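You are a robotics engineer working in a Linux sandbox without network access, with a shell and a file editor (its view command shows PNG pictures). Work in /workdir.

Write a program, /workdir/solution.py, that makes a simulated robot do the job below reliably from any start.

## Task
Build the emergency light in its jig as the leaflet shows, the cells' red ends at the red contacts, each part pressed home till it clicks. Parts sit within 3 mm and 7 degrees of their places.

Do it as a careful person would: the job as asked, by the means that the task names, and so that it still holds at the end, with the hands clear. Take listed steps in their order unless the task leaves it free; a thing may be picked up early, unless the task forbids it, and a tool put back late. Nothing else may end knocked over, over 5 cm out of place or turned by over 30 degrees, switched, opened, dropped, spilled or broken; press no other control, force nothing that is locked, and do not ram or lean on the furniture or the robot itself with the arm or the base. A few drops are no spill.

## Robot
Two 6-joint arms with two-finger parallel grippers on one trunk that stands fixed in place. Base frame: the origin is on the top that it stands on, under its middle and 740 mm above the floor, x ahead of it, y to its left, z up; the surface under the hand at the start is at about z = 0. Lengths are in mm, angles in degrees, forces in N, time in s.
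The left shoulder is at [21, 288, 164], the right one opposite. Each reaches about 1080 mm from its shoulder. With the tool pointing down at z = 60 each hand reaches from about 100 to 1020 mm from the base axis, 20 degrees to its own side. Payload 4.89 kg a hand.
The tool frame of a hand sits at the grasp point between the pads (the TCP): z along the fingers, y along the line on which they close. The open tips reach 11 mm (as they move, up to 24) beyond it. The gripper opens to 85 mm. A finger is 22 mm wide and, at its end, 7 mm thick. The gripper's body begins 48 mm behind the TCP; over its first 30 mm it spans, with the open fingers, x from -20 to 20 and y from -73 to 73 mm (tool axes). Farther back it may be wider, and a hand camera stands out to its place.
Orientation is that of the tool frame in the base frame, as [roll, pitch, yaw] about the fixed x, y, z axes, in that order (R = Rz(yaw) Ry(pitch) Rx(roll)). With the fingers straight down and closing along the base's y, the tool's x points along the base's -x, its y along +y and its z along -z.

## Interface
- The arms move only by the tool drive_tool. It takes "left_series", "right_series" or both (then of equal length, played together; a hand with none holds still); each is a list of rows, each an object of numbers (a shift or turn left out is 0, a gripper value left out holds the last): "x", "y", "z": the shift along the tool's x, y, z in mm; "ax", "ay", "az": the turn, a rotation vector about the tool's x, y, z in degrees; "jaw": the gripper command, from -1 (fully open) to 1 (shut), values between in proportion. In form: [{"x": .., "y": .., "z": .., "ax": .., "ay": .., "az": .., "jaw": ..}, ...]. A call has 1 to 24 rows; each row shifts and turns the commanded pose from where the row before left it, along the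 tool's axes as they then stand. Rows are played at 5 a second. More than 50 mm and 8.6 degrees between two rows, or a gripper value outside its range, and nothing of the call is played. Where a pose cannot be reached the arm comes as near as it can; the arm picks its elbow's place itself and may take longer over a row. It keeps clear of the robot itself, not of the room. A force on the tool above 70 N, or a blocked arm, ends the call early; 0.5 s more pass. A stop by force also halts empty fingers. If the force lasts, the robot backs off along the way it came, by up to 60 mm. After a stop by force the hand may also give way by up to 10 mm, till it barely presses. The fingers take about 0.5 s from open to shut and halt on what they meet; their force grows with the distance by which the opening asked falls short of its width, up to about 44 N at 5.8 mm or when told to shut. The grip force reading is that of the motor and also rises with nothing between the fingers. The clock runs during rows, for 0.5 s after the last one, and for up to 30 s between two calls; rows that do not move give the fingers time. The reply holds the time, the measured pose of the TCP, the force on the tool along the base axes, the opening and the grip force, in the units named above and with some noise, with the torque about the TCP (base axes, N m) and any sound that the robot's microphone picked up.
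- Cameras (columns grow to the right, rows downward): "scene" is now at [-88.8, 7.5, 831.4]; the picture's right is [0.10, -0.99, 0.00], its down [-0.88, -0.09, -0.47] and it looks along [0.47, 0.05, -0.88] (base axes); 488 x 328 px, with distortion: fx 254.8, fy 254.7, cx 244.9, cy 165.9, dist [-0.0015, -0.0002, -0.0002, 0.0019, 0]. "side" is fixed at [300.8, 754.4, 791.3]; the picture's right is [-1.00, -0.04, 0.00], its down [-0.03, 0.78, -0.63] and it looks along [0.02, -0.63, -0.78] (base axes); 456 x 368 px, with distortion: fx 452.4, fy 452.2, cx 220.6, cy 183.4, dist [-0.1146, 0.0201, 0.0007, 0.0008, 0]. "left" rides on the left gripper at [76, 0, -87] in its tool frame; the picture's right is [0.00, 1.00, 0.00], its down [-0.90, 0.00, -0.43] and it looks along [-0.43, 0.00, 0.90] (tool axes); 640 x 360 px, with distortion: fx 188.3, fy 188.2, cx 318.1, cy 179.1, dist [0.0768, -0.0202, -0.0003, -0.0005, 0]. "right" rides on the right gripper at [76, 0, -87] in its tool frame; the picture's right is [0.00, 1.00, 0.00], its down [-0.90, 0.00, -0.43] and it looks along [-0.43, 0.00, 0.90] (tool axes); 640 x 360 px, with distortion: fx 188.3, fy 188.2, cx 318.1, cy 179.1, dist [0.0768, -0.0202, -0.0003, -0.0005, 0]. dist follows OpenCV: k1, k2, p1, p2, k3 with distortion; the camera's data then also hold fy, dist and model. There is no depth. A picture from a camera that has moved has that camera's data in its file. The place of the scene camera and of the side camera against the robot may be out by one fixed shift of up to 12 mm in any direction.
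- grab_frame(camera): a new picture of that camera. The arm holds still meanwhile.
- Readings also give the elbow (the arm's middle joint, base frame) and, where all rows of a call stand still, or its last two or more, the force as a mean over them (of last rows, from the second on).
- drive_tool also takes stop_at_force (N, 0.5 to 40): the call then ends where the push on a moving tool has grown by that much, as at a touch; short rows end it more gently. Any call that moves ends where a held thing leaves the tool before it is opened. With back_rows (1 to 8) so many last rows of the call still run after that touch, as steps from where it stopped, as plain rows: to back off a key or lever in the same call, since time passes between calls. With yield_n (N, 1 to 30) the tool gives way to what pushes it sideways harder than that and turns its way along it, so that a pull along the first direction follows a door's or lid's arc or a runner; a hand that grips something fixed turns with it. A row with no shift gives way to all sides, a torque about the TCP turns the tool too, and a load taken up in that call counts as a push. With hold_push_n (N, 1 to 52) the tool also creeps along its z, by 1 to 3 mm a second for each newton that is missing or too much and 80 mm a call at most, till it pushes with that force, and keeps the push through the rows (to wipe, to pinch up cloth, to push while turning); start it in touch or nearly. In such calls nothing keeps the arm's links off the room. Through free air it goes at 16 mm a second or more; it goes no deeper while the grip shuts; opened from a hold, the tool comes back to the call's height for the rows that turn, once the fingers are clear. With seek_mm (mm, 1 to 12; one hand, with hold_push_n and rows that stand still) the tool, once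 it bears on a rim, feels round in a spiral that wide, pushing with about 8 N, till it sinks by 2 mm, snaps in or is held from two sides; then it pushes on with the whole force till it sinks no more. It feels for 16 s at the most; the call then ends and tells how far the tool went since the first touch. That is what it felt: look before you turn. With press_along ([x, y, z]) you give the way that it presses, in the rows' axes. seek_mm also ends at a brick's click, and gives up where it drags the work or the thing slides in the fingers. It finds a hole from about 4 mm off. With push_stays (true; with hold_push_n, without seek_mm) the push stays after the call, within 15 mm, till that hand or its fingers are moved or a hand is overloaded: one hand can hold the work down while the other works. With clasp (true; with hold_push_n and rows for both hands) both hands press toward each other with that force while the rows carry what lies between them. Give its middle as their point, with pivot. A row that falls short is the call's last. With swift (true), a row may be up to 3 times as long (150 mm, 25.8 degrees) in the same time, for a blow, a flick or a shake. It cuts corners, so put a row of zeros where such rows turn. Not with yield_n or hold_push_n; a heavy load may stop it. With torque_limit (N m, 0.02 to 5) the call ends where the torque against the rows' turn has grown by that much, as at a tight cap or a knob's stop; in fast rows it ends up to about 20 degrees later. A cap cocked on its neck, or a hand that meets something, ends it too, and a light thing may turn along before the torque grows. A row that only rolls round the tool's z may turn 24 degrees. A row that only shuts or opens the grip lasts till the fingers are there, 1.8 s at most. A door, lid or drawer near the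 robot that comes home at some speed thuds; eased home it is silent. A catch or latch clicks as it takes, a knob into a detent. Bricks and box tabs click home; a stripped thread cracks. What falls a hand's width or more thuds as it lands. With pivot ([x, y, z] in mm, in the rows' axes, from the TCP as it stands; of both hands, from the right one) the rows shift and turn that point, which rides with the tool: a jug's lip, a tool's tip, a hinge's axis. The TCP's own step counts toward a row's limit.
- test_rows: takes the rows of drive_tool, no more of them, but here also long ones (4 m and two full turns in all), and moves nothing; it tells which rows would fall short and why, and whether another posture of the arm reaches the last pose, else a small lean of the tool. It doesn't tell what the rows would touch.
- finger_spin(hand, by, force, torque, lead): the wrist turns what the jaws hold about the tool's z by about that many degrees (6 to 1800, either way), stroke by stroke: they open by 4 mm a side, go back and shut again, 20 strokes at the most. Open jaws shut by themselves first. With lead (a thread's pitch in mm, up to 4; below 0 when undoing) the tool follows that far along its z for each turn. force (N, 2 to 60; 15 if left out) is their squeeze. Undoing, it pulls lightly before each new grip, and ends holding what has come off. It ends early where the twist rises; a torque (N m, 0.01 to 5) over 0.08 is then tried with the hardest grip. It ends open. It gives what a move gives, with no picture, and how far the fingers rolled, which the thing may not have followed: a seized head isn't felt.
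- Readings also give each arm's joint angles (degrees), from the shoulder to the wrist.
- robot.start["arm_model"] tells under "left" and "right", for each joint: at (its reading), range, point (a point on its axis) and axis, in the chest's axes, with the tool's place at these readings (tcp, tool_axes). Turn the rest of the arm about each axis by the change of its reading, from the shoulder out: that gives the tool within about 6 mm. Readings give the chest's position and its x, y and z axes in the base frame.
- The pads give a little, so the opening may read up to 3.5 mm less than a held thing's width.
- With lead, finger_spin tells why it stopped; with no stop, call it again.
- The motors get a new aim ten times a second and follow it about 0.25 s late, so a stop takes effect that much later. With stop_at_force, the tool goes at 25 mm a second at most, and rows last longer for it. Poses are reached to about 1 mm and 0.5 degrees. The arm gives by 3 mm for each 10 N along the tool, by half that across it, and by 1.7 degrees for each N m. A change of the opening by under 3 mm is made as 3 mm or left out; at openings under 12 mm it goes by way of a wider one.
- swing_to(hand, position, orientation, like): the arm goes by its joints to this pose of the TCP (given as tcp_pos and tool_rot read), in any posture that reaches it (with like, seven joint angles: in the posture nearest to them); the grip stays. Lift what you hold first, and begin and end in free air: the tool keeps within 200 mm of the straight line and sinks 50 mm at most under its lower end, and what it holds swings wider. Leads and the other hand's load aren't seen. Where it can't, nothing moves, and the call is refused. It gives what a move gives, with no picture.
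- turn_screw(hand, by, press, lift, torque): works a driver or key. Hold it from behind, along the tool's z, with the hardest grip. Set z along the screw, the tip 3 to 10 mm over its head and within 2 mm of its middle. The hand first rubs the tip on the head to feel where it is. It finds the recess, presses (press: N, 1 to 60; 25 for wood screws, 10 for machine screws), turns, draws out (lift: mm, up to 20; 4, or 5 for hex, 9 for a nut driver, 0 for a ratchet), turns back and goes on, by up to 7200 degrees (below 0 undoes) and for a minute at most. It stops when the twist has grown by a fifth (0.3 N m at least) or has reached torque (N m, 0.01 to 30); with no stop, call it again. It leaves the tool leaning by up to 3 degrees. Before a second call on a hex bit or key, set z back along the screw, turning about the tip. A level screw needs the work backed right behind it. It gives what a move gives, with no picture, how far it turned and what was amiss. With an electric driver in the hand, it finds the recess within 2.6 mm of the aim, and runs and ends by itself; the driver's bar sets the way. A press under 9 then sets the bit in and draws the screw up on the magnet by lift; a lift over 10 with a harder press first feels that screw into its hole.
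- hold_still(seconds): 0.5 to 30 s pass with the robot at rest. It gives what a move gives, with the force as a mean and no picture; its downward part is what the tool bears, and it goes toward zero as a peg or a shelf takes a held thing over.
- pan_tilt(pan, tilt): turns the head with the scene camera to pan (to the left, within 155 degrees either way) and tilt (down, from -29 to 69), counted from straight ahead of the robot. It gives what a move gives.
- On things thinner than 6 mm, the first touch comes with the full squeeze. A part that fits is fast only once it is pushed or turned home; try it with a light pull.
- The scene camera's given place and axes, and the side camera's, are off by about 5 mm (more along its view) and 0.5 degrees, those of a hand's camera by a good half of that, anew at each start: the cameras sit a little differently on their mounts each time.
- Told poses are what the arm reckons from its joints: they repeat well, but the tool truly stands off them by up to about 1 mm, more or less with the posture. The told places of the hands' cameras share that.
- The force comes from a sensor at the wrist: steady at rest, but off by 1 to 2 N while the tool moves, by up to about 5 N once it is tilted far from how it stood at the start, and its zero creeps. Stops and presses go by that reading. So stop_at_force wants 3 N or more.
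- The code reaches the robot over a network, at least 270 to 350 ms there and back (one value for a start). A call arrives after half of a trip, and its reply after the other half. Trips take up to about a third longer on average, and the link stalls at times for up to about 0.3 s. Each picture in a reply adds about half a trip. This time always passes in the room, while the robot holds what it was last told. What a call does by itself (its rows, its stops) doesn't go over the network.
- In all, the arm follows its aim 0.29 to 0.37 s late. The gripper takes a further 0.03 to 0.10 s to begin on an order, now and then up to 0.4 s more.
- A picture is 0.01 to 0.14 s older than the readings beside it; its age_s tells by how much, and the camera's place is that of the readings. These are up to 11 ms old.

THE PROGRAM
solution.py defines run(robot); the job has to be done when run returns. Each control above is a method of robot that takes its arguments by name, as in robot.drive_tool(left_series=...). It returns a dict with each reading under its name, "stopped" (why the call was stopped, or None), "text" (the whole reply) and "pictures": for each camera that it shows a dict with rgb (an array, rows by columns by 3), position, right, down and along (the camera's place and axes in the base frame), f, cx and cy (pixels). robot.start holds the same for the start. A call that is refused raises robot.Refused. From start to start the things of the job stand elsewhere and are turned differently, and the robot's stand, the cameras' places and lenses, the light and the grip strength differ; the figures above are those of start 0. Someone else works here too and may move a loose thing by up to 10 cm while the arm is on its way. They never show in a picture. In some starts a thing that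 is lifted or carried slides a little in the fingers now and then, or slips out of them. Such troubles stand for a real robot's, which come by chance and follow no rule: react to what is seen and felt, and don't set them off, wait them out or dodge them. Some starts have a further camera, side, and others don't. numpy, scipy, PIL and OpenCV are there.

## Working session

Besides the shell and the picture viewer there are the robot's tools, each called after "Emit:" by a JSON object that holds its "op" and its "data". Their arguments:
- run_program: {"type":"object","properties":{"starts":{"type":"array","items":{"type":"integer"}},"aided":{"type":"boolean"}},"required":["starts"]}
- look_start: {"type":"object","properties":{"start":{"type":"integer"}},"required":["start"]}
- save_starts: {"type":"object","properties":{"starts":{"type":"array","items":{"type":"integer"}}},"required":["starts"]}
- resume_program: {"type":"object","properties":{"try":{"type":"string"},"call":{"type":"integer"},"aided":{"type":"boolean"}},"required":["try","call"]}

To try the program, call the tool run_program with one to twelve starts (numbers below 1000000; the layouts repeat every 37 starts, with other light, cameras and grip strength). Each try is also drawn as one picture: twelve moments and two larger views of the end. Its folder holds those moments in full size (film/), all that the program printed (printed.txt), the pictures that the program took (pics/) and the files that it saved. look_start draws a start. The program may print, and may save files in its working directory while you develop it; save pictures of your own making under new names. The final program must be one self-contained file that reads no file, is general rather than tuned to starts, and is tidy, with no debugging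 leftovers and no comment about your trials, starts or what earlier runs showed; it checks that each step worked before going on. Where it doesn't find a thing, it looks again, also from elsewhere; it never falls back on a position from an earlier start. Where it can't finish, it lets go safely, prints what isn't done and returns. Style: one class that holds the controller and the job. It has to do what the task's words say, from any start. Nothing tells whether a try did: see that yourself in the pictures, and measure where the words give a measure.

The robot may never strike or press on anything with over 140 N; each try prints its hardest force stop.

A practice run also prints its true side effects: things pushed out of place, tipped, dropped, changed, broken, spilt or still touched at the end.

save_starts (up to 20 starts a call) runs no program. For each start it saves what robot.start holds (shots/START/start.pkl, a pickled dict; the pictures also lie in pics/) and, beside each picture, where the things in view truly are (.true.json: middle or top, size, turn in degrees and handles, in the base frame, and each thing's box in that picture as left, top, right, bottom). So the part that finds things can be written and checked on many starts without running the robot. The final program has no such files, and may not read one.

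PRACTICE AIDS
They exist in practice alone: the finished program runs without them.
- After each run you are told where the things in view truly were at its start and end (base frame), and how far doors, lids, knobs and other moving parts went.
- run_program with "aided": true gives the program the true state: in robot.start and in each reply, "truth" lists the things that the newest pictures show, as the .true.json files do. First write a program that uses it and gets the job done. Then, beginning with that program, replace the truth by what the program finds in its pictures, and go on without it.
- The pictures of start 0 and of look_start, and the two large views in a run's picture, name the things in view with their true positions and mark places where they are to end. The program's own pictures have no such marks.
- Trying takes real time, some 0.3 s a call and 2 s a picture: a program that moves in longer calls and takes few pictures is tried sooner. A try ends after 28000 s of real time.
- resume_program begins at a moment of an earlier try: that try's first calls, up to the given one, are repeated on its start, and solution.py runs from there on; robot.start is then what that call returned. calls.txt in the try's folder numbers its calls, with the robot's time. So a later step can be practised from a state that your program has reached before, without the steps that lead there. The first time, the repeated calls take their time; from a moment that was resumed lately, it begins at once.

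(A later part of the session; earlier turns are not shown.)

```bash
cd /workdir/dev/src; cat c_motion.py d_vision.py
```

```text
class Job:
    """The controller of the two arms and their cameras, and the assembly that it carries out."""

    class Setback(Exception):
        """A step went wrong in a way that a new look and a new attempt may put right."""

    def __init__(self, robot):
        self.robot = robot
        self.reading = robot.start
        chest = np.array(robot.start['chest position'])
        self.base = {hand: chest + robot.start['arm_model'][hand]['point'][0] for hand in HANDS}
        self.things = []
        self.housing = self.leaflet = None
        self.assembly = model(HOUSING, 2.5)
        self.surveyed = False
        self.load = None
        self.clicked = False
        self.mount = {hand: np.eye(4) for hand in HANDS}
        self.calibrations = {hand: [] for hand in HANDS}
        self.cast = {}

    # ---- The arms ----

    def tcp(self, hand):
        return pose(*self.reading[hand + '_tcp_pos'], *self.reading[hand + '_tool_rot'][::-1])

    def width(self, hand):
        return self.reading[hand + '_gripper_width']

    def posture(self, hand, T):
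        """Heading of the arm, radius of the wrist, height of the TCP and the three wrist angles."""
        wrist = T[:3, 3] - FLANGE * T[:3, 2] - self.base[hand]
        radius = np.sqrt(max(wrist[0] ** 2 + wrist[1] ** 2 - OFFSET ** 2, 1.))
        heading = np.degrees(np.arctan2(wrist[1], wrist[0]) - np.arctan2(SIDE[hand] * OFFSET, radius))
        angles = Rotation.from_matrix((pose(yaw=-heading) @ T @ DOWN)[:3, :3]).as_euler('YXZ', degrees=True)
        return np.r_[(heading + 180) % 360 - 180, radius, T[2, 3], angles]

    def links(self, hand, postures):
        """For each posture: the tool pose, spheres round the arm's links and whether the joints allow it."""
        S = np.atleast_2d(postures)
        heading, pitch = np.radians(S[:, 0]), np.radians(S[:, 3])
        out = np.c_[np.cos(heading), np.sin(heading), 0 * heading]
        across = SIDE[hand] * np.cross(UP, out)
        turn = Rotation.from_rotvec(np.outer(heading, UP)) * Rotation.from_euler('YXZ', S[:, 3:], degrees=True)
        T = np.tile(np.eye(4), (len(S), 1, 1))
        T[:, :3, :3] = turn.as_matrix() @ DOWN[:3, :3]
        shoulder, along = self.base[hand] + 0 * out, T[:, :3, 2]
        height = S[:, 2] - FLANGE * along[:, 2] - shoulder[:, 2]
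        a, b = S[:, 1] - WRIST * np.cos(pitch), height + WRIST * np.sin(pitch)
        span = np.hypot(a, b)
        rise = np.arctan2(b, a) + np.arccos(np.clip((UPPER_ARM ** 2 + span ** 2 - FOREARM ** 2) / (2 * UPPER_ARM * span), -1, 1))
        elbow = shoulder + UPPER_ARM * (out * np.cos(rise)[:, None] + np.outer(np.sin(rise), UP))
        wrist = shoulder + out * a[:, None] + np.outer(b, UP)
        centre = shoulder + out * S[:, 1:2] + np.outer(height, UP) + OFFSET * across
        T[:, :3, 3] = centre + FLANGE * along
        slope = np.degrees(np.arctan2(b - UPPER_ARM * np.sin(rise), a - UPPER_ARM * np.cos(rise)))
        bend = (90 - slope) % 360 - S[:, 3]
        allowed = ((abs(S[:, 0]) < 166) & (S[:, 1] > 60) & (span > 135) & (span < 795) & (rise < np.pi)
                   & (bend > -62) & (bend < 268) & (abs(S[:, 4]) < 72) & (abs(S[:, 5]) < 170))
        spheres = [(shoulder + UP * z, r) for z, r in ((-150, 76), (-110, 68), (-70, 62), (-25, 62), (20, 62))]
        spheres += [(shoulder + across * d, 62) for d in (55, 105, 155)]
        spheres += [(shoulder + (elbow - shoulder) * t + across * 138, 53) for t in np.linspace(.12, .9, 8)]
        spheres += [(elbow + across * d, 58) for d in (20, 80, 145)]
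        spheres += [(elbow + (wrist - elbow) * t + across * 7, 41) for t in np.linspace(.12, .92, 9)]
        spheres += [(wrist + across * d, 43) for d in (-12, 35, 85, 134)] + [((wrist + across * OFFSET + centre) / 2, 43)]
        spheres += [(centre + along * d, 43) for d in (-20, 20, 60, 95, 130, 158)]
        return T, np.stack([np.c_[p, np.full(len(S), r)] for p, r in spheres], 1), allowed

    def obstacles(self, without=(), housing=True, floor=0.):
        """Everything that stands on the bench or round it, as boxes: inverse poses and half sizes."""
        boxes = [(thing.pose, KINDS[thing.name].size) for thing in self.things if not any(thing is t for t in without)]
        if self.housing is not None:
            boxes += [(self.housing @ T, size) for T, size in JIG_BOXES + HOUSING_BOXES * housing]
            boxes += [(shifted(T, self.housing[:3, 3]), size) for T, size in WALLS]
        if self.leaflet is not None:
            boxes += [(self.leaflet @ T, np.add(size, 16)) for T, size in LEAFLET_BOXES]
        else:
            boxes.append(UNSEEN)
        boxes.append((pose(z=floor - 100), (4000, 4000, 200)))
        return inv([T for T, _ in boxes]), np.array([size for _, size in boxes]) / 2

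    @staticmethod
    def box_gaps(spheres, boxes):
        frames, halves = boxes
        local = np.einsum('bij,...j->...bi', frames[:, :3, :3], spheres[..., :3]) + frames[:, :3, 3]
        beyond = abs(local) - halves
        return norm(np.maximum(beyond, 0), axis=-1) + np.minimum(beyond.max(-1), 0) - spheres[..., 3:]

    def clearance(self, hand, postures, width, boxes, load=None, other=None):
        """For each posture, the room left over the safe distance: to the things, and to the robot itself."""
        def gap(a, b):
            return (norm(a[:, :, None, :3] - b[:, None, :, :3], axis=3) - a[:, :, None, 3] - b[:, None, :, 3]).min((1, 2))

        def carried(local):
            centres = np.einsum('nij,mj->nmi', T[:, :3, :3], local[:, :3]) + T[:, None, :3, 3]
            return np.concatenate([centres, np.tile(local[:, 3:], (len(T), 1, 1))], 2)

        T, arm, allowed = self.links(hand, postures)
        idle = self.links(OTHER[hand], self.posture(OTHER[hand], self.tcp(OTHER[hand]) if other is None else other))
        idle = np.concatenate([idle[1], [[(*idle[0][0, :3, 3], 45)]]], 1)
        tool = carried(hand_spheres(width))
        moving = np.concatenate([arm[:, 5:], tool], 1)
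        room = np.minimum(self.box_gaps(tool, boxes).min((1, 2)), self.box_gaps(arm[:, 5:], boxes).min((1, 2)) - 10)
        body = np.min([gap(moving[:, 23:], arm[:, :16]) - 16, gap(moving[:, 32:], arm[:, 19:28]), gap(moving, idle) - 22,
                       gap(moving, MAST[None]) * 4], axis=0)
        if load is not None:
            cargo = carried(load)
            room = np.minimum(room, self.box_gaps(cargo, boxes).min((1, 2)))
            body = np.min([body, 4 * gap(cargo, arm[:, :16]) + 20, 4 * gap(cargo, idle) + 20, 4 * gap(cargo, MAST[None]) + 20], axis=0)
        return np.where(allowed, room, -1e3), body

    def sweep(self, hand, a, b, step=45., turn=8.):
        """Postures from a to b, spaced so that each pair of them makes one row."""
        T = self.links(hand, np.linspace(a, b, 13))[0]
        length = 12 * norm(np.diff(T[:, :3, 3], axis=0), axis=1).max()
        angle = 12 * np.degrees(Rotation.from_matrix(T[:-1, :3, :3].transpose(0, 2, 1) @ T[1:, :3, :3]).magnitude().max())
        return np.linspace(a, b, 1 + int(np.ceil(max(length / step, angle / turn, 1))))

    def routes(self, hand, start, goal, width, load=None, without=(), other=None):
        """Free ways between two tool poses, lowest first, each as the postures at its corners."""
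        low, high = self.obstacles(without), self.obstacles(without, floor=HEADROOM)
        a, b = self.posture(hand, start), self.posture(hand, goal)
        room, body = self.clearance(hand, [a, b], width, low, load, other)
        if room[1] < -1 or body[1] < -1:
            return

        def free(u, v, boxes, need_room, need_body):
            gaps = self.clearance(hand, self.sweep(hand, u, v, 14., 5.), width, boxes, load, other)
            return gaps[0].min() >= need_room and gaps[1].min() >= need_body

        def lifted(i, height):
            end = (a, b)[i]
            need_body = min(body[i], 20) - 4
            for out, aside in ((0, 0), (110, 0), (0, -12), (60, -24)):
                corner = end + [aside * SIDE[hand], out, max(0., height - end[2]), 0, 0, 0]
                if free(corner, corner, high, 10, need_body) and free(end, corner, low, min(room[i], 1) - 1.5, need_body):
                    return corner

        for height in min(a[2], b[2]) + np.array([0, 15, 30, 50, 75, 110, 170, 250, 340]):
            u, v = lifted(0, height), lifted(1, height)
            if u is None or v is None or height > 520:
                continue
            need_body = min(24, self.clearance(hand, [u, v], width, low, load, other)[1].min() - 4)
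            top, middle = max(u[2], v[2]), (u + v) / 2
            for vias in ([], [np.r_[middle[0], 430, middle[2:]]], [np.r_[u[:3], v[3:]]], [np.r_[v[:3], u[3:]]],
                         [np.r_[u[0], 430, u[2:]], np.r_[v[0], 430, v[2:]]],
                         [np.r_[20 * SIDE[hand], 430, top, 0, 0, end[5]] for end in (u, v)]):
                corners = [u, *vias, v]
                if all(free(p, q, high, 9, need_body) for p, q in zip(corners, corners[1:])):
                    yield [a, *corners, b]
                    break

    @staticmethod
    def rows(poses):
        steps = [inv(a) @ b for a, b in zip(poses, poses[1:])]
        values = [np.r_[s[:3, 3], Rotation.from_matrix(s[:3, :3]).as_rotvec(degrees=True)] for s in steps]
        return [dict(zip(('x', 'y', 'z', 'ax', 'ay', 'az'), map(float, v))) for v in values]

    @staticmethod
    def line(a, b, step):
        move, spin = b[:3, 3] - a[:3, 3], Rotation.from_matrix(a[:3, :3].T @ b[:3, :3]).as_rotvec()
        count = int(np.ceil(max(norm(move) / step, np.degrees(norm(spin)) / 7, 1)))
        poses = [shifted(a, move * i / count) for i in range(count + 1)]
        for i, T in enumerate(poses):
            T[:3, :3] = a[:3, :3] @ Rotation.from_rotvec(spin * i / count).as_matrix()
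        return poses

    def drive(self, hand, rows, **options):
        """Plays the rows and tells whether they ran to their end."""
        for i in range(0, len(rows), 24):
            self.reading = self.robot.drive_tool(**{hand + '_series': rows[i:i + 24]}, **options)
            self.clicked |= any('heard' in line and 'snap' in line for line in self.reading['text'].splitlines())
            if self.reading['stopped'] or 'out of reach' in self.reading['text']:
                return False
        return True

    def move(self, hand, T, step=20., **options):
        return self.drive(hand, self.rows(self.line(self.tcp(hand), T, step)) + [STILL], **options)

    def grip(self, hand, width):
        self.drive(hand, [{'jaw': float(np.clip(1 - width / 42.5, -1, 1))}])
        return self.width(hand)

    def in_reach(self, hand, poses):
        poses = [poses[i] for i in np.unique(np.linspace(0, len(poses) - 1, 25).round().astype(int))]
        try:
            return 'fall short' not in self.robot.test_rows(**{hand + '_series': self.rows(poses)})['text']
        except self.robot.Refused:
            return False

    def travel(self, hand, goal, opening=None, then=()):
        """Takes the hand through free air to a pose, if it can get there and on to the poses in `then`."""
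        width = max(self.width(hand), opening or 0)
        load = self.load.spheres if self.load and self.load.hand == hand else None
        without = [self.load.thing] if self.load else []
        for corners in itertools.islice(self.routes(hand, self.tcp(hand), goal, width, load, without), 3):
            legs = [self.links(hand, self.sweep(hand, a, b))[0] for a, b in zip(corners, corners[1:]) if abs(a - b).max() > .3]
            if not self.in_reach(hand, [self.tcp(hand), *(T for leg in legs for T in leg[1:]), goal, *then]):
                continue
            rows = [row for leg in legs for row in self.rows(leg) + [STILL]] or [STILL]
            if opening is not None:
                rows[0] = dict(rows[0], jaw=float(1 - opening / 42.5))
            if not self.drive(hand, rows):
                raise self.Setback(f'the {hand} hand was stopped on its way')
            return True
        return False

    def parked(self, hand):
        return norm(self.tcp(hand)[:3, 3] - PARK[hand][:3, 3]) < 15

    def park(self, hand):
        if not self.parked(hand) and not self.travel(hand, PARK[hand]):
            raise self.Setback(f'the {hand} hand finds no way clear of the bench')

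    # ---- Pictures ----

    def look(self, hand):
        """Takes a picture with a hand's camera. The first ones with wide open fingers also serve to calibrate it."""
        picture = self.robot.grab_frame(camera=hand)['pictures'][hand]
        if self.width(hand) > 80 and len(self.calibrations[hand]) < 15:
            self.calibrate(self.view(hand, picture))
        return self.view(hand, picture)

    def view(self, hand, picture):
        """A hand camera's picture, freed of distortion and colour cast, with the robot's own parts marked in it."""
        K = np.array([[picture['f'], 0, picture['cx']], [0, picture['f'], picture['cy']], [0, 0, 1]])
        lens = K + np.diag([0, picture['fy'] - picture['f'], 0])
        height, width = picture['rgb'].shape[:2]
        grid = cv2.initUndistortRectifyMap(lens, np.array(picture['dist']), None, K, (width, height), cv2.CV_32FC1)
        rgb = cv2.remap(picture['rgb'].astype(np.float32), *grid, cv2.INTER_CUBIC, borderMode=cv2.BORDER_REPLICATE)
        told = np.eye(4)
        told[:3, :3] = Rotation.from_matrix(np.transpose([picture[axis] for axis in ('right', 'down', 'along')])).as_matrix()
        told[:3, 3] = picture['position']
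        view = Record(hand=hand, pose=told @ self.mount[hand], f=picture['f'], centre=K[:2, 2], light=rgb.mean(2),
                      tool=self.tcp(hand), width=self.width(hand))
        rays = np.dstack([*np.meshgrid(np.arange(1.5, width, 4) - K[0, 2], np.arange(1.5, height, 4) - K[1, 2]),
                          np.full((height // 4, width // 4), view.f)]) @ view.pose[:3, :3].T
        rays /= norm(rays, axis=2, keepdims=True)
        view.depth = cv2.resize(self.robot_depth(view, rays), (width, height), interpolation=cv2.INTER_NEAREST)
        view.depth[(abs(grid[0] - width / 2) > width / 2 - 1) | (abs(grid[1] - height / 2) > height / 2 - 1)] = 0
        for corners in gripper_solids(view.width):
            self.blank(view, apply(view.tool, corners))
        view.rgb = self.balanced(view, rgb, rays)
        r, g, b = cv2.split(cv2.GaussianBlur(view.rgb, (0, 0), .5))
        low, high = np.minimum(np.minimum(r, g), b), np.maximum(np.maximum(r, g), b)
        green = g - np.maximum(r, b)
        view.tones = np.stack([r - np.maximum(g, b), r - b, np.minimum(r, g) - b, green, green, low, 2 * r - b, -high])
        return view

    def robot_depth(self, view, rays):
        """How far each ray runs before it meets an arm or the mast."""
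        arms = [self.links(hand, self.posture(hand, self.tcp(hand)))[1][0] for hand in (view.hand, OTHER[view.hand])]
        other = hand_spheres(self.width(OTHER[view.hand]))
        spheres = np.vstack([arms[0][:28], arms[1], MAST, np.c_[apply(self.tcp(OTHER[view.hand]), other[:, :3]), other[:, 3]]])
        to = (spheres[:, :3] - view.pose[:3, 3]).astype(np.float32)
        along = rays.astype(np.float32) @ to.T
        inside = along ** 2 - (to ** 2).sum(1) + (spheres[:, 3].astype(np.float32) + 4) ** 2
        return np.where((inside > 0) & (along > 0), along - np.sqrt(abs(inside)), 1e4).min(2).astype(np.float32)

    def balanced(self, view, rgb, rays):
        """Takes the camera's colour cast and the shadows out of a picture by what it shows of the mat."""
        small = cv2.resize(rgb, rays.shape[1::-1], interpolation=cv2.INTER_AREA) + 1
        reach = view.pose[2, 3] / np.maximum(-rays[..., 2], 1e-3)
        mat = self.on_mat(view.pose[:3, 3] + rays * reach[..., None]) & (view.depth[2::4, 2::4] > reach)
        if view.hand not in self.cast:
            blue = small[mat & (small[..., 2] > 1.25 * small[..., 0])]
            self.cast[view.hand] = np.median(blue / blue[:, 2:], axis=0) / MAT
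        small /= self.cast[view.hand]
        mat &= abs(small / small[..., 2:] - MAT).max(2) < .1
        usual = np.median(small[mat, 2]) if mat.sum() > 50 else np.median(small)
        weight = mat * np.float32(1)
        level = (cv2.GaussianBlur(small[..., 2] * weight, (0, 0), 5) + .01 * usual) / (cv2.GaussianBlur(weight, (0, 0), 5) + .01)
        return (rgb / self.cast[view.hand] / cv2.resize(level, rgb.shape[1::-1])[..., None]).astype(np.float32)

    def on_mat(self, points):
        """Which points lie over the mat; before the jig is found, over the part of it straight ahead."""
        if self.housing is None:
            return (abs(points[..., 0] - 380) < 280) & (abs(points[..., 1]) < 510)
        offset = points - self.housing[:3, 3]
        return (abs(offset[..., 0] + 20) < 385) & (abs(offset[..., 1] - 10) < 595)

    @staticmethod
    def project(view, points):
        q = (points - view.pose[:3, 3]) @ view.pose[:3, :3]
        return view.centre + view.f * q[..., :2] / np.maximum(q[..., 2:], 1.), q[..., 2]

    def blank(self, view, corners):
        """Marks the part of a picture that a convex solid takes up."""
        points = np.vstack([corners[:, None] + (corners[None] - corners[:, None]) * t for t in (0, .1, .2, .35, .5)]).reshape(-1, 3)
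        pixels, depth = self.project(view, points)
        if (depth > 10).sum() > 2:
            cv2.fillConvexPoly(view.depth, cv2.convexHull(pixels[depth > 10].round().astype(np.int32)), 0.)

    def in_sight(self, view, points, border=3):
        pixels, depth = self.project(view, points)
        inside = (depth > 20) & (pixels > border).all(-1) & (pixels < np.array(view.depth.shape[::-1]) - 1 - border).all(-1)
        at = np.where(inside[..., None], pixels, 0).round().astype(int)
        return inside & (view.depth[at[..., 1], at[..., 0]] > norm(points - view.pose[:3, 3], axis=-1))

    # ---- Fitting models to pictures ----

    def contour(self, view, shape, T):
        """Where the solids of a model at pose T should show their outlines: points, outward normals, colours, lengths."""
        eye = apply(inv(T), view.pose[:3, 3])
        height = shape.planes[:, :3] @ eye + shape.planes[:, 3]
        rim = np.flatnonzero((height[shape.faces[:, 0]] > 0) != (height[shape.faces[:, 1]] > 0))
        rim = rim[self.in_sight(view, apply(T, shape.points[rim]))]
        points, solid = shape.points[rim], shape.solid[rim]
        normals = np.cross(shape.steps[rim], points - eye)
        lengths = norm(normals, axis=1) / norm(points - eye, axis=1) ** 2 * view.f
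        normals *= (np.sign(((points - shape.middles[solid]) * normals).sum(1)) / (norm(normals, axis=1) + 1e-9))[:, None]
        enter = pierce(shape, eye, points + .6 * normals)
        first, colours = enter.min(1, initial=np.inf), shape.colours[solid]
        shown = np.isinf(first) | ((first > 1 - 1.5 / norm(points - eye, axis=1)) & (shape.colours[enter.argmin(1)] != colours))
        return apply(T, points[shown]), normals[shown] @ T[:3, :3].T, colours[shown], lengths[shown]

    def edges(self, view, points, normals, colours, reach):
        """For outline points: how many pixels farther out the picture has that edge, and how strongly."""
        pixels, depth = self.project(view, points)
        outward = normals @ view.pose[:3, :2]
        scale = norm(outward, axis=1)
        steps = np.arange(-np.ceil(reach) - 1.5, np.ceil(reach) + 1.6, .5)
        at = pixels[:, None] + (outward / scale[:, None])[:, None] * steps[:, None]
        rows = np.clip(at[..., 1], 0, view.depth.shape[0] - 1) + view.depth.shape[0] * colours[:, None]
        tone = cv2.remap(view.tones.reshape(-1, view.depth.shape[1]), at[..., 0].astype(np.float32), rows.astype(np.float32),
                         cv2.INTER_LINEAR, borderMode=cv2.BORDER_REPLICATE)
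        drop = (tone[:, :-4] + tone[:, 1:-3] - tone[:, 3:-1] - tone[:, 4:]) / 2
        steps = steps[2:-2]
        peaks = np.where((drop[:, 1:-1] >= drop[:, :-2]) & (drop[:, 1:-1] > drop[:, 2:]), drop[:, 1:-1], 0)
        best = 1 + (np.sqrt(np.maximum(peaks, 0)) / (1 + (steps[1:-1] / reach) ** 2)).argmax(1)
        a, b, c = (drop[np.arange(len(drop)), best + i] for i in (-1, 0, 1))
        offset = steps[best] + np.clip(.25 * (c - a) / np.maximum(2 * b - a - c, 1e-6), -.25, .25)
        strength = np.clip(peaks[np.arange(len(drop)), best - 1] / CONTRAST[colours], 0, 1)
        return offset, strength, normals * (view.f / depth / scale)[:, None]

    def fit(self, views, shape, T, spread, reach=(5, 4, 3, 2, 1.5, 1.5), frame=None):
        """Moves a model from pose T till its outlines lie on the edges in the pictures.

        `spread` tells how far it may be expected to be off, in shifts along and turns about the axes of `frame`.
        The result has the pose, the length in pixels of the outline that was expected and the share of it that was found.
        """
        frame = pose(*T[:3, 3]) if frame is None else frame
        spread, total = np.r_[spread[:3], np.radians(spread[3:])], np.zeros(6 + len(PALETTE))
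        for width in reach:
            rows, offsets, weights, expected = [], [], [], 1e-6
            for view in views:
                points, normals, colours, lengths = self.contour(view, shape, T)
                if len(points):
                    offset, strength, gain = self.edges(view, points, normals, colours, width)
                    motion = np.c_[gain @ frame[:3, :3], np.cross(points - frame[:3, 3], gain) @ frame[:3, :3]] * spread
                    rows.append(np.c_[motion, BLOOM * np.eye(len(PALETTE))[colours]])
                    offsets.append(offset)
                    weights.append(strength * lengths)
                    expected += lengths.sum()
            if not rows:
                return Record(pose=T, support=0., expected=0.)
            J, offsets, weights, change = np.vstack(rows), np.concatenate(offsets), np.concatenate(weights), 0 * total
            for tolerance in (width, width / 2, width / 3):
                w = weights / (1 + ((offsets - J @ change) / tolerance) ** 2) ** 2
                change = np.linalg.solve(J.T @ (J * w[:, None]) + np.eye(len(total)), J.T @ (w * offsets) - total)
            total[:6] += change[:6]
            T = frame @ screw(change[:6] * spread) @ inv(frame) @ T
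        found = weights @ np.exp(-(offsets - J @ change) ** 2 / 1.2)
        return Record(pose=T, support=found / expected, expected=expected)

    def calibrate(self, view):
        """Finds how a camera truly sits on its hand from the light strips along the two finger pads."""
        tip, half = tip_reach(view.width), view.width / 2
        strips = model([block(0, (11.3, side * (half + 3.8), tip - 18.4), (.1, 5.15, 37)) for side in (-1, 1)], 1.)
        lower = strips.points[:, 2] < tip - 13
        for name in ('points', 'steps', 'solid', 'faces'):
            setattr(strips, name, getattr(strips, name)[lower])
        shades = np.log(cv2.GaussianBlur(view.light, (0, 0), .6) + 12)
        plain = Record(**{**vars(view), 'tones': shades[None] * CONTRAST[0] / .15, 'depth': np.full_like(view.depth, 1e4)})
        fits = [self.fit([plain], strips, shifted(view.tool, view.pose[:3, :3] @ offset), (8, 8, 8, .01, .01, .2), frame=view.pose)
                for offset in itertools.product((-4, 0, 4), (-4, 0, 4), (-4, 4))]
        best = max(fits, key=lambda fit: fit.support)
        if best.support > .6:
            T = self.mount[view.hand] @ inv(view.pose) @ view.tool @ inv(best.pose) @ view.pose
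            self.calibrations[view.hand].append(np.r_[T[:3, 3], Rotation.from_matrix(T[:3, :3]).as_rotvec()])
            self.mount[view.hand] = screw(np.median(self.calibrations[view.hand], axis=0))
```

```bash
cd /workdir/dev/src; cat d_find.py e_plan.py
```

```text
    # ---- Finding things ----

    def sharpness(self, view, points):
        """How well a picture shows points on the bench: pixels per mm, less at a slant, 0 where they are hidden."""
        eye = view.pose[:3, 3]
        shown = self.in_sight(view, points)
        for T, screen in ((self.housing, SHELL), (self.leaflet, LEAFLET)):
            if T is not None:
                shown[shown] = pierce(screen, apply(inv(T), eye), apply(inv(T), points[shown]))[:, 0] > 1
        return shown * view.f / np.maximum(self.project(view, points)[1], 20) * (eye[2] - points[..., 2]) / norm(points - eye, axis=-1)

    def chart(self, views, middle, half, step, height=10.):
        """The bench from above, from the best view of each place: how like each colour it looks there."""
        axes = [m + np.arange(-h, h + step / 2, step) for m, h in zip(middle, half)]
        places = np.dstack(np.meshgrid(*axes, [height], indexing='ij'))
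        total, weight = 1e-12 * MAT, 1e-12
        for view in views:
            share = self.sharpness(view, places)[..., None] ** 6
            total = total + share * cv2.remap(view.rgb, self.project(view, places)[0].astype(np.float32), None, cv2.INTER_LINEAR)
            weight = weight + share

        def shade(rgb):
            logs = np.log(np.maximum(rgb, 0) + .1).astype(np.float32)
            return logs - .55 * logs.mean(-1, keepdims=True)

        likeness = 1 - norm(shade(total / weight)[..., None, :] - shade(PALETTE), axis=-1) / norm(shade(MAT) - shade(PALETTE), axis=1)
        likeness = np.where(weight > 1e-9, np.maximum(likeness, 0), np.float32(.25)) * self.on_mat(places)[..., None]
        return Record(views=views, places=places, step=step, likeness=likeness)

    @staticmethod
    def claim(chart, T, size, margin=2.):
        """Takes the ground under a box out of a chart."""
        corners = apply(T, block(0, (0, 0, 0), np.add(size, 2 * margin))[1])[:, :2]
        cells = ((corners - chart.places[0, 0, :2]) / chart.step).round().astype(np.int32)[:, ::-1]
        mask = cv2.fillConvexPoly(np.zeros(chart.places.shape[:2], np.uint8), cv2.convexHull(cells), 1)
        chart.likeness[mask > 0] = 0

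    @staticmethod
    def stencil(shape, rest, step):
        """Weights for each colour that reward the top view of a model and mark down its main colour round it."""
        radius = int(norm(apply(rest, shape.points)[:, :2], axis=1).max() / step) + 4
        ticks = np.arange(-2 * radius, 2 * radius + 1) * step / 2
        ground = np.dstack(np.meshgrid(ticks, ticks, [0.], indexing='ij'))
        enter = np.array([pierce(shape, apply(inv(rest), UP * 1e5), apply(inv(rest), row)) for row in ground])
        covered, low = np.isfinite(enter.min(2)), np.isfinite(enter.min(2)) & (enter.min(2) > 1 - 45 / 1e5)
        colours = shape.colours[enter.argmin(2)]
        masks = {colour: low & (colours == colour) for colour in np.unique(colours[low])}
        shares = {colour: np.sqrt(mask.sum()) for colour, mask in masks.items()}
        weights = {colour: masks[colour] / (share * sum(shares.values())) for colour, share in shares.items()}
        gap = cv2.distanceTransform(np.uint8(~low), cv2.DIST_L2, 3)
        ring = ~covered & (gap > 1) & (gap < 6)
        main = max(shares, key=shares.get)
        weights[main] = weights[main] - .8 * ring / ring.sum()
        return radius, {colour: cv2.blur(np.float32(4 * w), (2, 2)) for colour, w in weights.items()}

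    def matches(self, chart, shape, rest, span, count):
        """The poses at which a model that lies as `rest` says agrees best with a chart, and their scores."""
        length = 2 * norm(apply(rest, shape.points)[:, :2], axis=1).max()
        every = int(length / chart.step / 50) + 1
        step, places = chart.step * every, chart.places[every // 2::every, every // 2::every]
        radius, weights = self.stencil(shape, rest, step)
        maps = {c: cv2.blur(np.float32(chart.likeness[..., c]), (every, every))[every // 2::every, every // 2::every] for c in weights}
        yaws = np.linspace(0, span, int(np.radians(span) * length / step / 3) + 1, endpoint=False)
        scores = np.zeros((len(yaws), *places.shape[:2]), np.float32)
        for score, yaw in zip(scores, yaws):
            turn = cv2.getRotationMatrix2D((2 * radius, 2 * radius), yaw, .5) - [[0, 0, radius], [0, 0, radius]]
            for colour, weight in weights.items():
                score += cv2.filter2D(maps[colour], -1, cv2.warpAffine(weight, turn, (2 * radius + 1,) * 2), borderType=cv2.BORDER_CONSTANT)
        for _ in range(count):
            k, i, j = np.unravel_index(scores.argmax(), scores.shape)
            if scores[k, i, j] < .15:
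                return
            yield float(scores[k, i, j]), pose(*places[i, j, :2], 0, yaws[k]) @ rest
            alike = abs((yaws - yaws[k] + span / 2) % max(span, 1) - span / 2) < 50
            scores[alike[:, None, None] & (norm(places - places[i, j], axis=2) < max(length / 3, 2.5 * step))] = 0

    def finds(self, chart, shape, rests, span, count):
        """Fits of a model to the pictures of a chart, begun at its best matches there; the most convincing first."""
        fits = []
        for score, T in itertools.chain(*(self.matches(chart, shape, rest, span, count) for rest in rests)):
            probes = apply(T, shape.points[::len(shape.points) // 12]) * (1, 1, 0) + UP * 26
            worth = [np.median(self.sharpness(view, probes)) for view in chart.views]
            views = [chart.views[i] for i in np.argsort(worth)[-3:] if worth[i] > .65 * max(worth)]
            fit = self.fit(views, shape, T, (6, 6, .01, .01, .01, 10 if span else .01), (4, 3, 2, 1.5))
            fit.score = score
            fits.append(fit)
        return sorted((fit for fit in fits if fit.support > .35 and fit.score + fit.support > .75), key=lambda fit: -fit.score - fit.support)

    def pick_out(self, chart, name, count):
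        """Finds up to so many loose things of a kind in a chart, and takes them out of it."""
        kind, found = KINDS[name], []
        span = 0 if kind.turns == ROUND else 180 if len(kind.turns) * len(kind.rests) == 2 else 360
        for fit in self.finds(chart, kind.shape, kind.rests[:1], span, 3 * count + 2):
            spots = self.outline(kind, fit.pose)
            if len(found) < count and all(self.box_gaps(spots, (inv([other.pose]), kind.size / 2)).min() > -3 for other in found):
                found.append(fit)
                self.claim(chart, fit.pose, kind.size)
        return found

    def bench_chart(self, views, step=2.5):
        middle, half = ((380, 0), (280, 510)) if self.housing is None else (self.housing[:2, 3] + (-20, 10), (385, 595))
        return self.cleared(self.chart(views, middle, half, step))

    def cleared(self, chart):
        """A chart without the ground that the jig and the leaflet take up."""
        for T, boxes in ((self.housing, JIG_BOXES + HOUSING_BOXES), (self.leaflet, [(pose(), (192, 420, 1))])):
            for box, size in boxes if T is not None else ():
                self.claim(chart, T @ box, size)
        return chart

    # ---- Choosing grasps ----

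    @staticmethod
    def outline(kind, T):
        """Small spheres over the faces of a part at pose T."""
        axes = [np.linspace(2 - s / 2, s / 2 - 2, int(min(s / 14 + 2, 14))) for s in kind.size[:2]]
        points = np.array(list(itertools.product(*axes, (2 - kind.size[2] / 2, kind.size[2] / 2 - 2))))
        return np.c_[apply(T, points), np.full(len(points), 2.)]

    @staticmethod
    def standoff(T):
        """The pose from which the camera sees what the fingers will take at T."""
        return shifted(T @ pose(z=-34), UP * 8)

    @staticmethod
    def awkwardness(posture, body_gap):
        radius, roll = posture[1], abs(posture[5])
        return 4 * max(0., 26 - body_gap) + abs(radius - 420) / 15 + max(0., 240 - radius) + roll / 25 + max(0., roll - 155)

    def strain(self, hand, T, opening, boxes):
        """How awkward it is to bring the fingers to T and lift them again; None if they cannot."""
        poses = [T, self.line(T, self.standoff(T), 22.)[1], self.standoff(T), shifted(T, UP * 10)]
        postures = np.array([self.posture(hand, P) for P in poses])
        if not self.links(hand, postures)[2].all():
            return None
        room, body = self.clearance(hand, postures, opening, boxes, other=PARK[OTHER[hand]])
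        if room.min() < 0 or body.min() < 0:
            return None
        return self.awkwardness(postures[0], body.min())

    def take_cost(self, hand, T, width, boxes):
        """The strain of a grasp at T and the widest opening that has room there, or None."""
        for spare, penalty in ((12, 0), (7, 12)):
            cost = self.strain(hand, T, width + spare, boxes)
            if cost is not None:
                return cost + penalty, width + spare

    def beside(self, thing):
        """The obstacles to a grasp of this thing: all but itself and the rest that a cell may lie on."""
        under = [t for t in self.things if t.name == 'rest' and thing.name == 'cell' and thing.pose[2, 3] > 10]
        return self.obstacles([thing, *under])

    def seatings(self, name, seat):
        """For each hand and each of the two fitting grasps, the easiest way to hold a part in its seat."""
        kind, ways = KINDS[name], {}
        boxes = self.obstacles([t for t in self.things if t.seated], housing=False)
        for hand, flip, turn in itertools.product(HANDS, (0, 180), (0, 180)[:len(kind.turns)]):
            target = seat @ pose(yaw=turn)
            cost = self.strain(hand, self.housing @ target @ pose(yaw=flip) @ kind.grip, kind.width + 8, boxes)
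            if cost is not None and cost < ways.get((hand, flip), (np.inf,))[0]:
                ways[hand, flip] = cost, target
        return ways

    def fittings(self, name, at, boxes, seatings):
        """Plans that take a part from the pose `at` straight into its seat, easiest first."""
        kind, plans = KINDS[name], []
        for (hand, flip), (cost, target) in seatings.items():
            grip = pose(yaw=flip) @ kind.grip
            for turn in (t for t in kind.turns if t < 180):
                T = at @ pose(yaw=turn) @ grip
                take = self.take_cost(hand, T, kind.width, boxes) if T[2, 2] < -.4 else None
                if take:
                    plans.append(Record(hand=hand, turn=turn, grip=grip, width=kind.width, opening=take[1], target=target,
                                        final=True, cost=cost + take[0], key=(hand, flip, turn)))
        return sorted(plans, key=lambda plan: plan.cost)

    def holds(self, thing):
        """Grasps that can lift a thing from where it lies, easiest first."""
        kind, boxes, holds = KINDS[thing.name], self.beside(thing), []
        middle, size = apply(thing.pose, kind.handle[0]), kind.handle[1]
        axes = thing.pose[:3, :3].T
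        bottom = middle[2] - size[np.argmax(abs(axes[:, 2]))] / 2
        level = [i for i in range(3) if abs(axes[i, 2]) < .3]
        for i, j in itertools.permutations(level, 2):
            spins = kind.turns if len(kind.turns) > 2 and 2 not in level else (0, 180)
            slides = [s for s in (0, 40, -40, 80, -80, 115, -115) if s == 0 or abs(s) < size[j] / 2 - 20]
            if size[i] > 60 or i not in kind.across or (len(spins) > 2 and i > j):
                continue
            for hand, spin, slide, tilt in itertools.product(HANDS, spins, slides, (0, 20, -20, 38, -38, 55)):
                yaw, lean = np.degrees(np.arctan2(axes[i, 1], axes[i, 0])) - 90 + spin, 11 * np.sin(np.radians(tilt))
                tips = np.r_[(middle + axes[j] * slide)[:2], bottom + 1.8 + abs(lean)] + pose(yaw=yaw)[:3, 0] * -lean
                T = grasp(tips, yaw, size[i], tilt)
                take = self.take_cost(hand, T, size[i], boxes)
                if take:
                    holds.append(Record(hand=hand, turn=0, grip=inv(thing.pose) @ T, width=size[i], opening=take[1], final=False,
                                        cost=take[0] + abs(tilt) / 3 + abs(slide) / 4, key=(hand, i, spin, slide, tilt)))
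        return sorted(holds, key=lambda hold: hold.cost)

    def free_spots(self, thing):
        """Clear places on the bench to put a thing down, the handiest first."""
        spots = np.array([(x, y, 6, 0) for x in range(170, 600, 30) for y in range(-450, 481, 30)], float)
        room = self.box_gaps(spots, self.obstacles([thing]))[:, :-1].min(1)
        size = np.sort(KINDS[thing.name].size)
        cost = (norm(spots[:, :2] - thing.pose[:2, 3], axis=1) + norm(spots[:, :2] - self.housing[:2, 3], axis=1)
                - 5 * np.minimum(room, 75))
        return [spots[i, :2] for i in np.argsort(cost) if room[i] > size[1] / 2 + 22
                and all(norm(spots[i, :2] - self.base[hand][:2]) > 250 for hand in HANDS)]

    def transfers(self, thing, seatings):
        """Plans that put a part down in the clear, turned so that a fitting grasp is easy."""
        kind, boxes, holds = KINDS[thing.name], self.obstacles([thing]), self.holds(thing)
        for spot in self.free_spots(thing)[:120:2] if holds else ():
            plans = []
            for yaw in range(0, 360, 30):
                target = pose(*spot, 0, yaw) @ kind.rests[0]
                if self.box_gaps(self.outline(kind, target), boxes)[:, :-1].min() < 15:
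                    continue
                onward = self.fittings(thing.name, target, boxes, seatings)[:1]
                easy = onward and onward[0].cost < 36 and onward[0].opening > kind.width + 8
                for hold in [hold for hold in holds if hold.key not in thing.failed][:8] if easy else ():
                    cost = self.strain(hold.hand, target @ hold.grip, hold.opening, boxes)
                    if cost is not None and cost < 50:
                        cost += hold.cost + onward[0].cost + 10 * (hold.hand != onward[0].hand)
                        plans.append(Record(**{**vars(hold), 'target': target, 'cost': cost}))
            yield from sorted(plans, key=lambda plan: plan.cost)

    def plans(self, thing, seat):
        """The ways to get a part on toward its seat that have not failed yet, in the order of preference."""
        seatings = self.seatings(thing.name, seat)
        direct = self.fittings(thing.name, thing.pose, self.beside(thing), seatings)
        easy, hard = [p for p in direct if p.cost < 60], [p for p in direct if p.cost >= 60]
        for plan in itertools.chain(easy, self.transfers(thing, seatings), hard):
            if plan.key not in thing.failed:
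                yield plan
```

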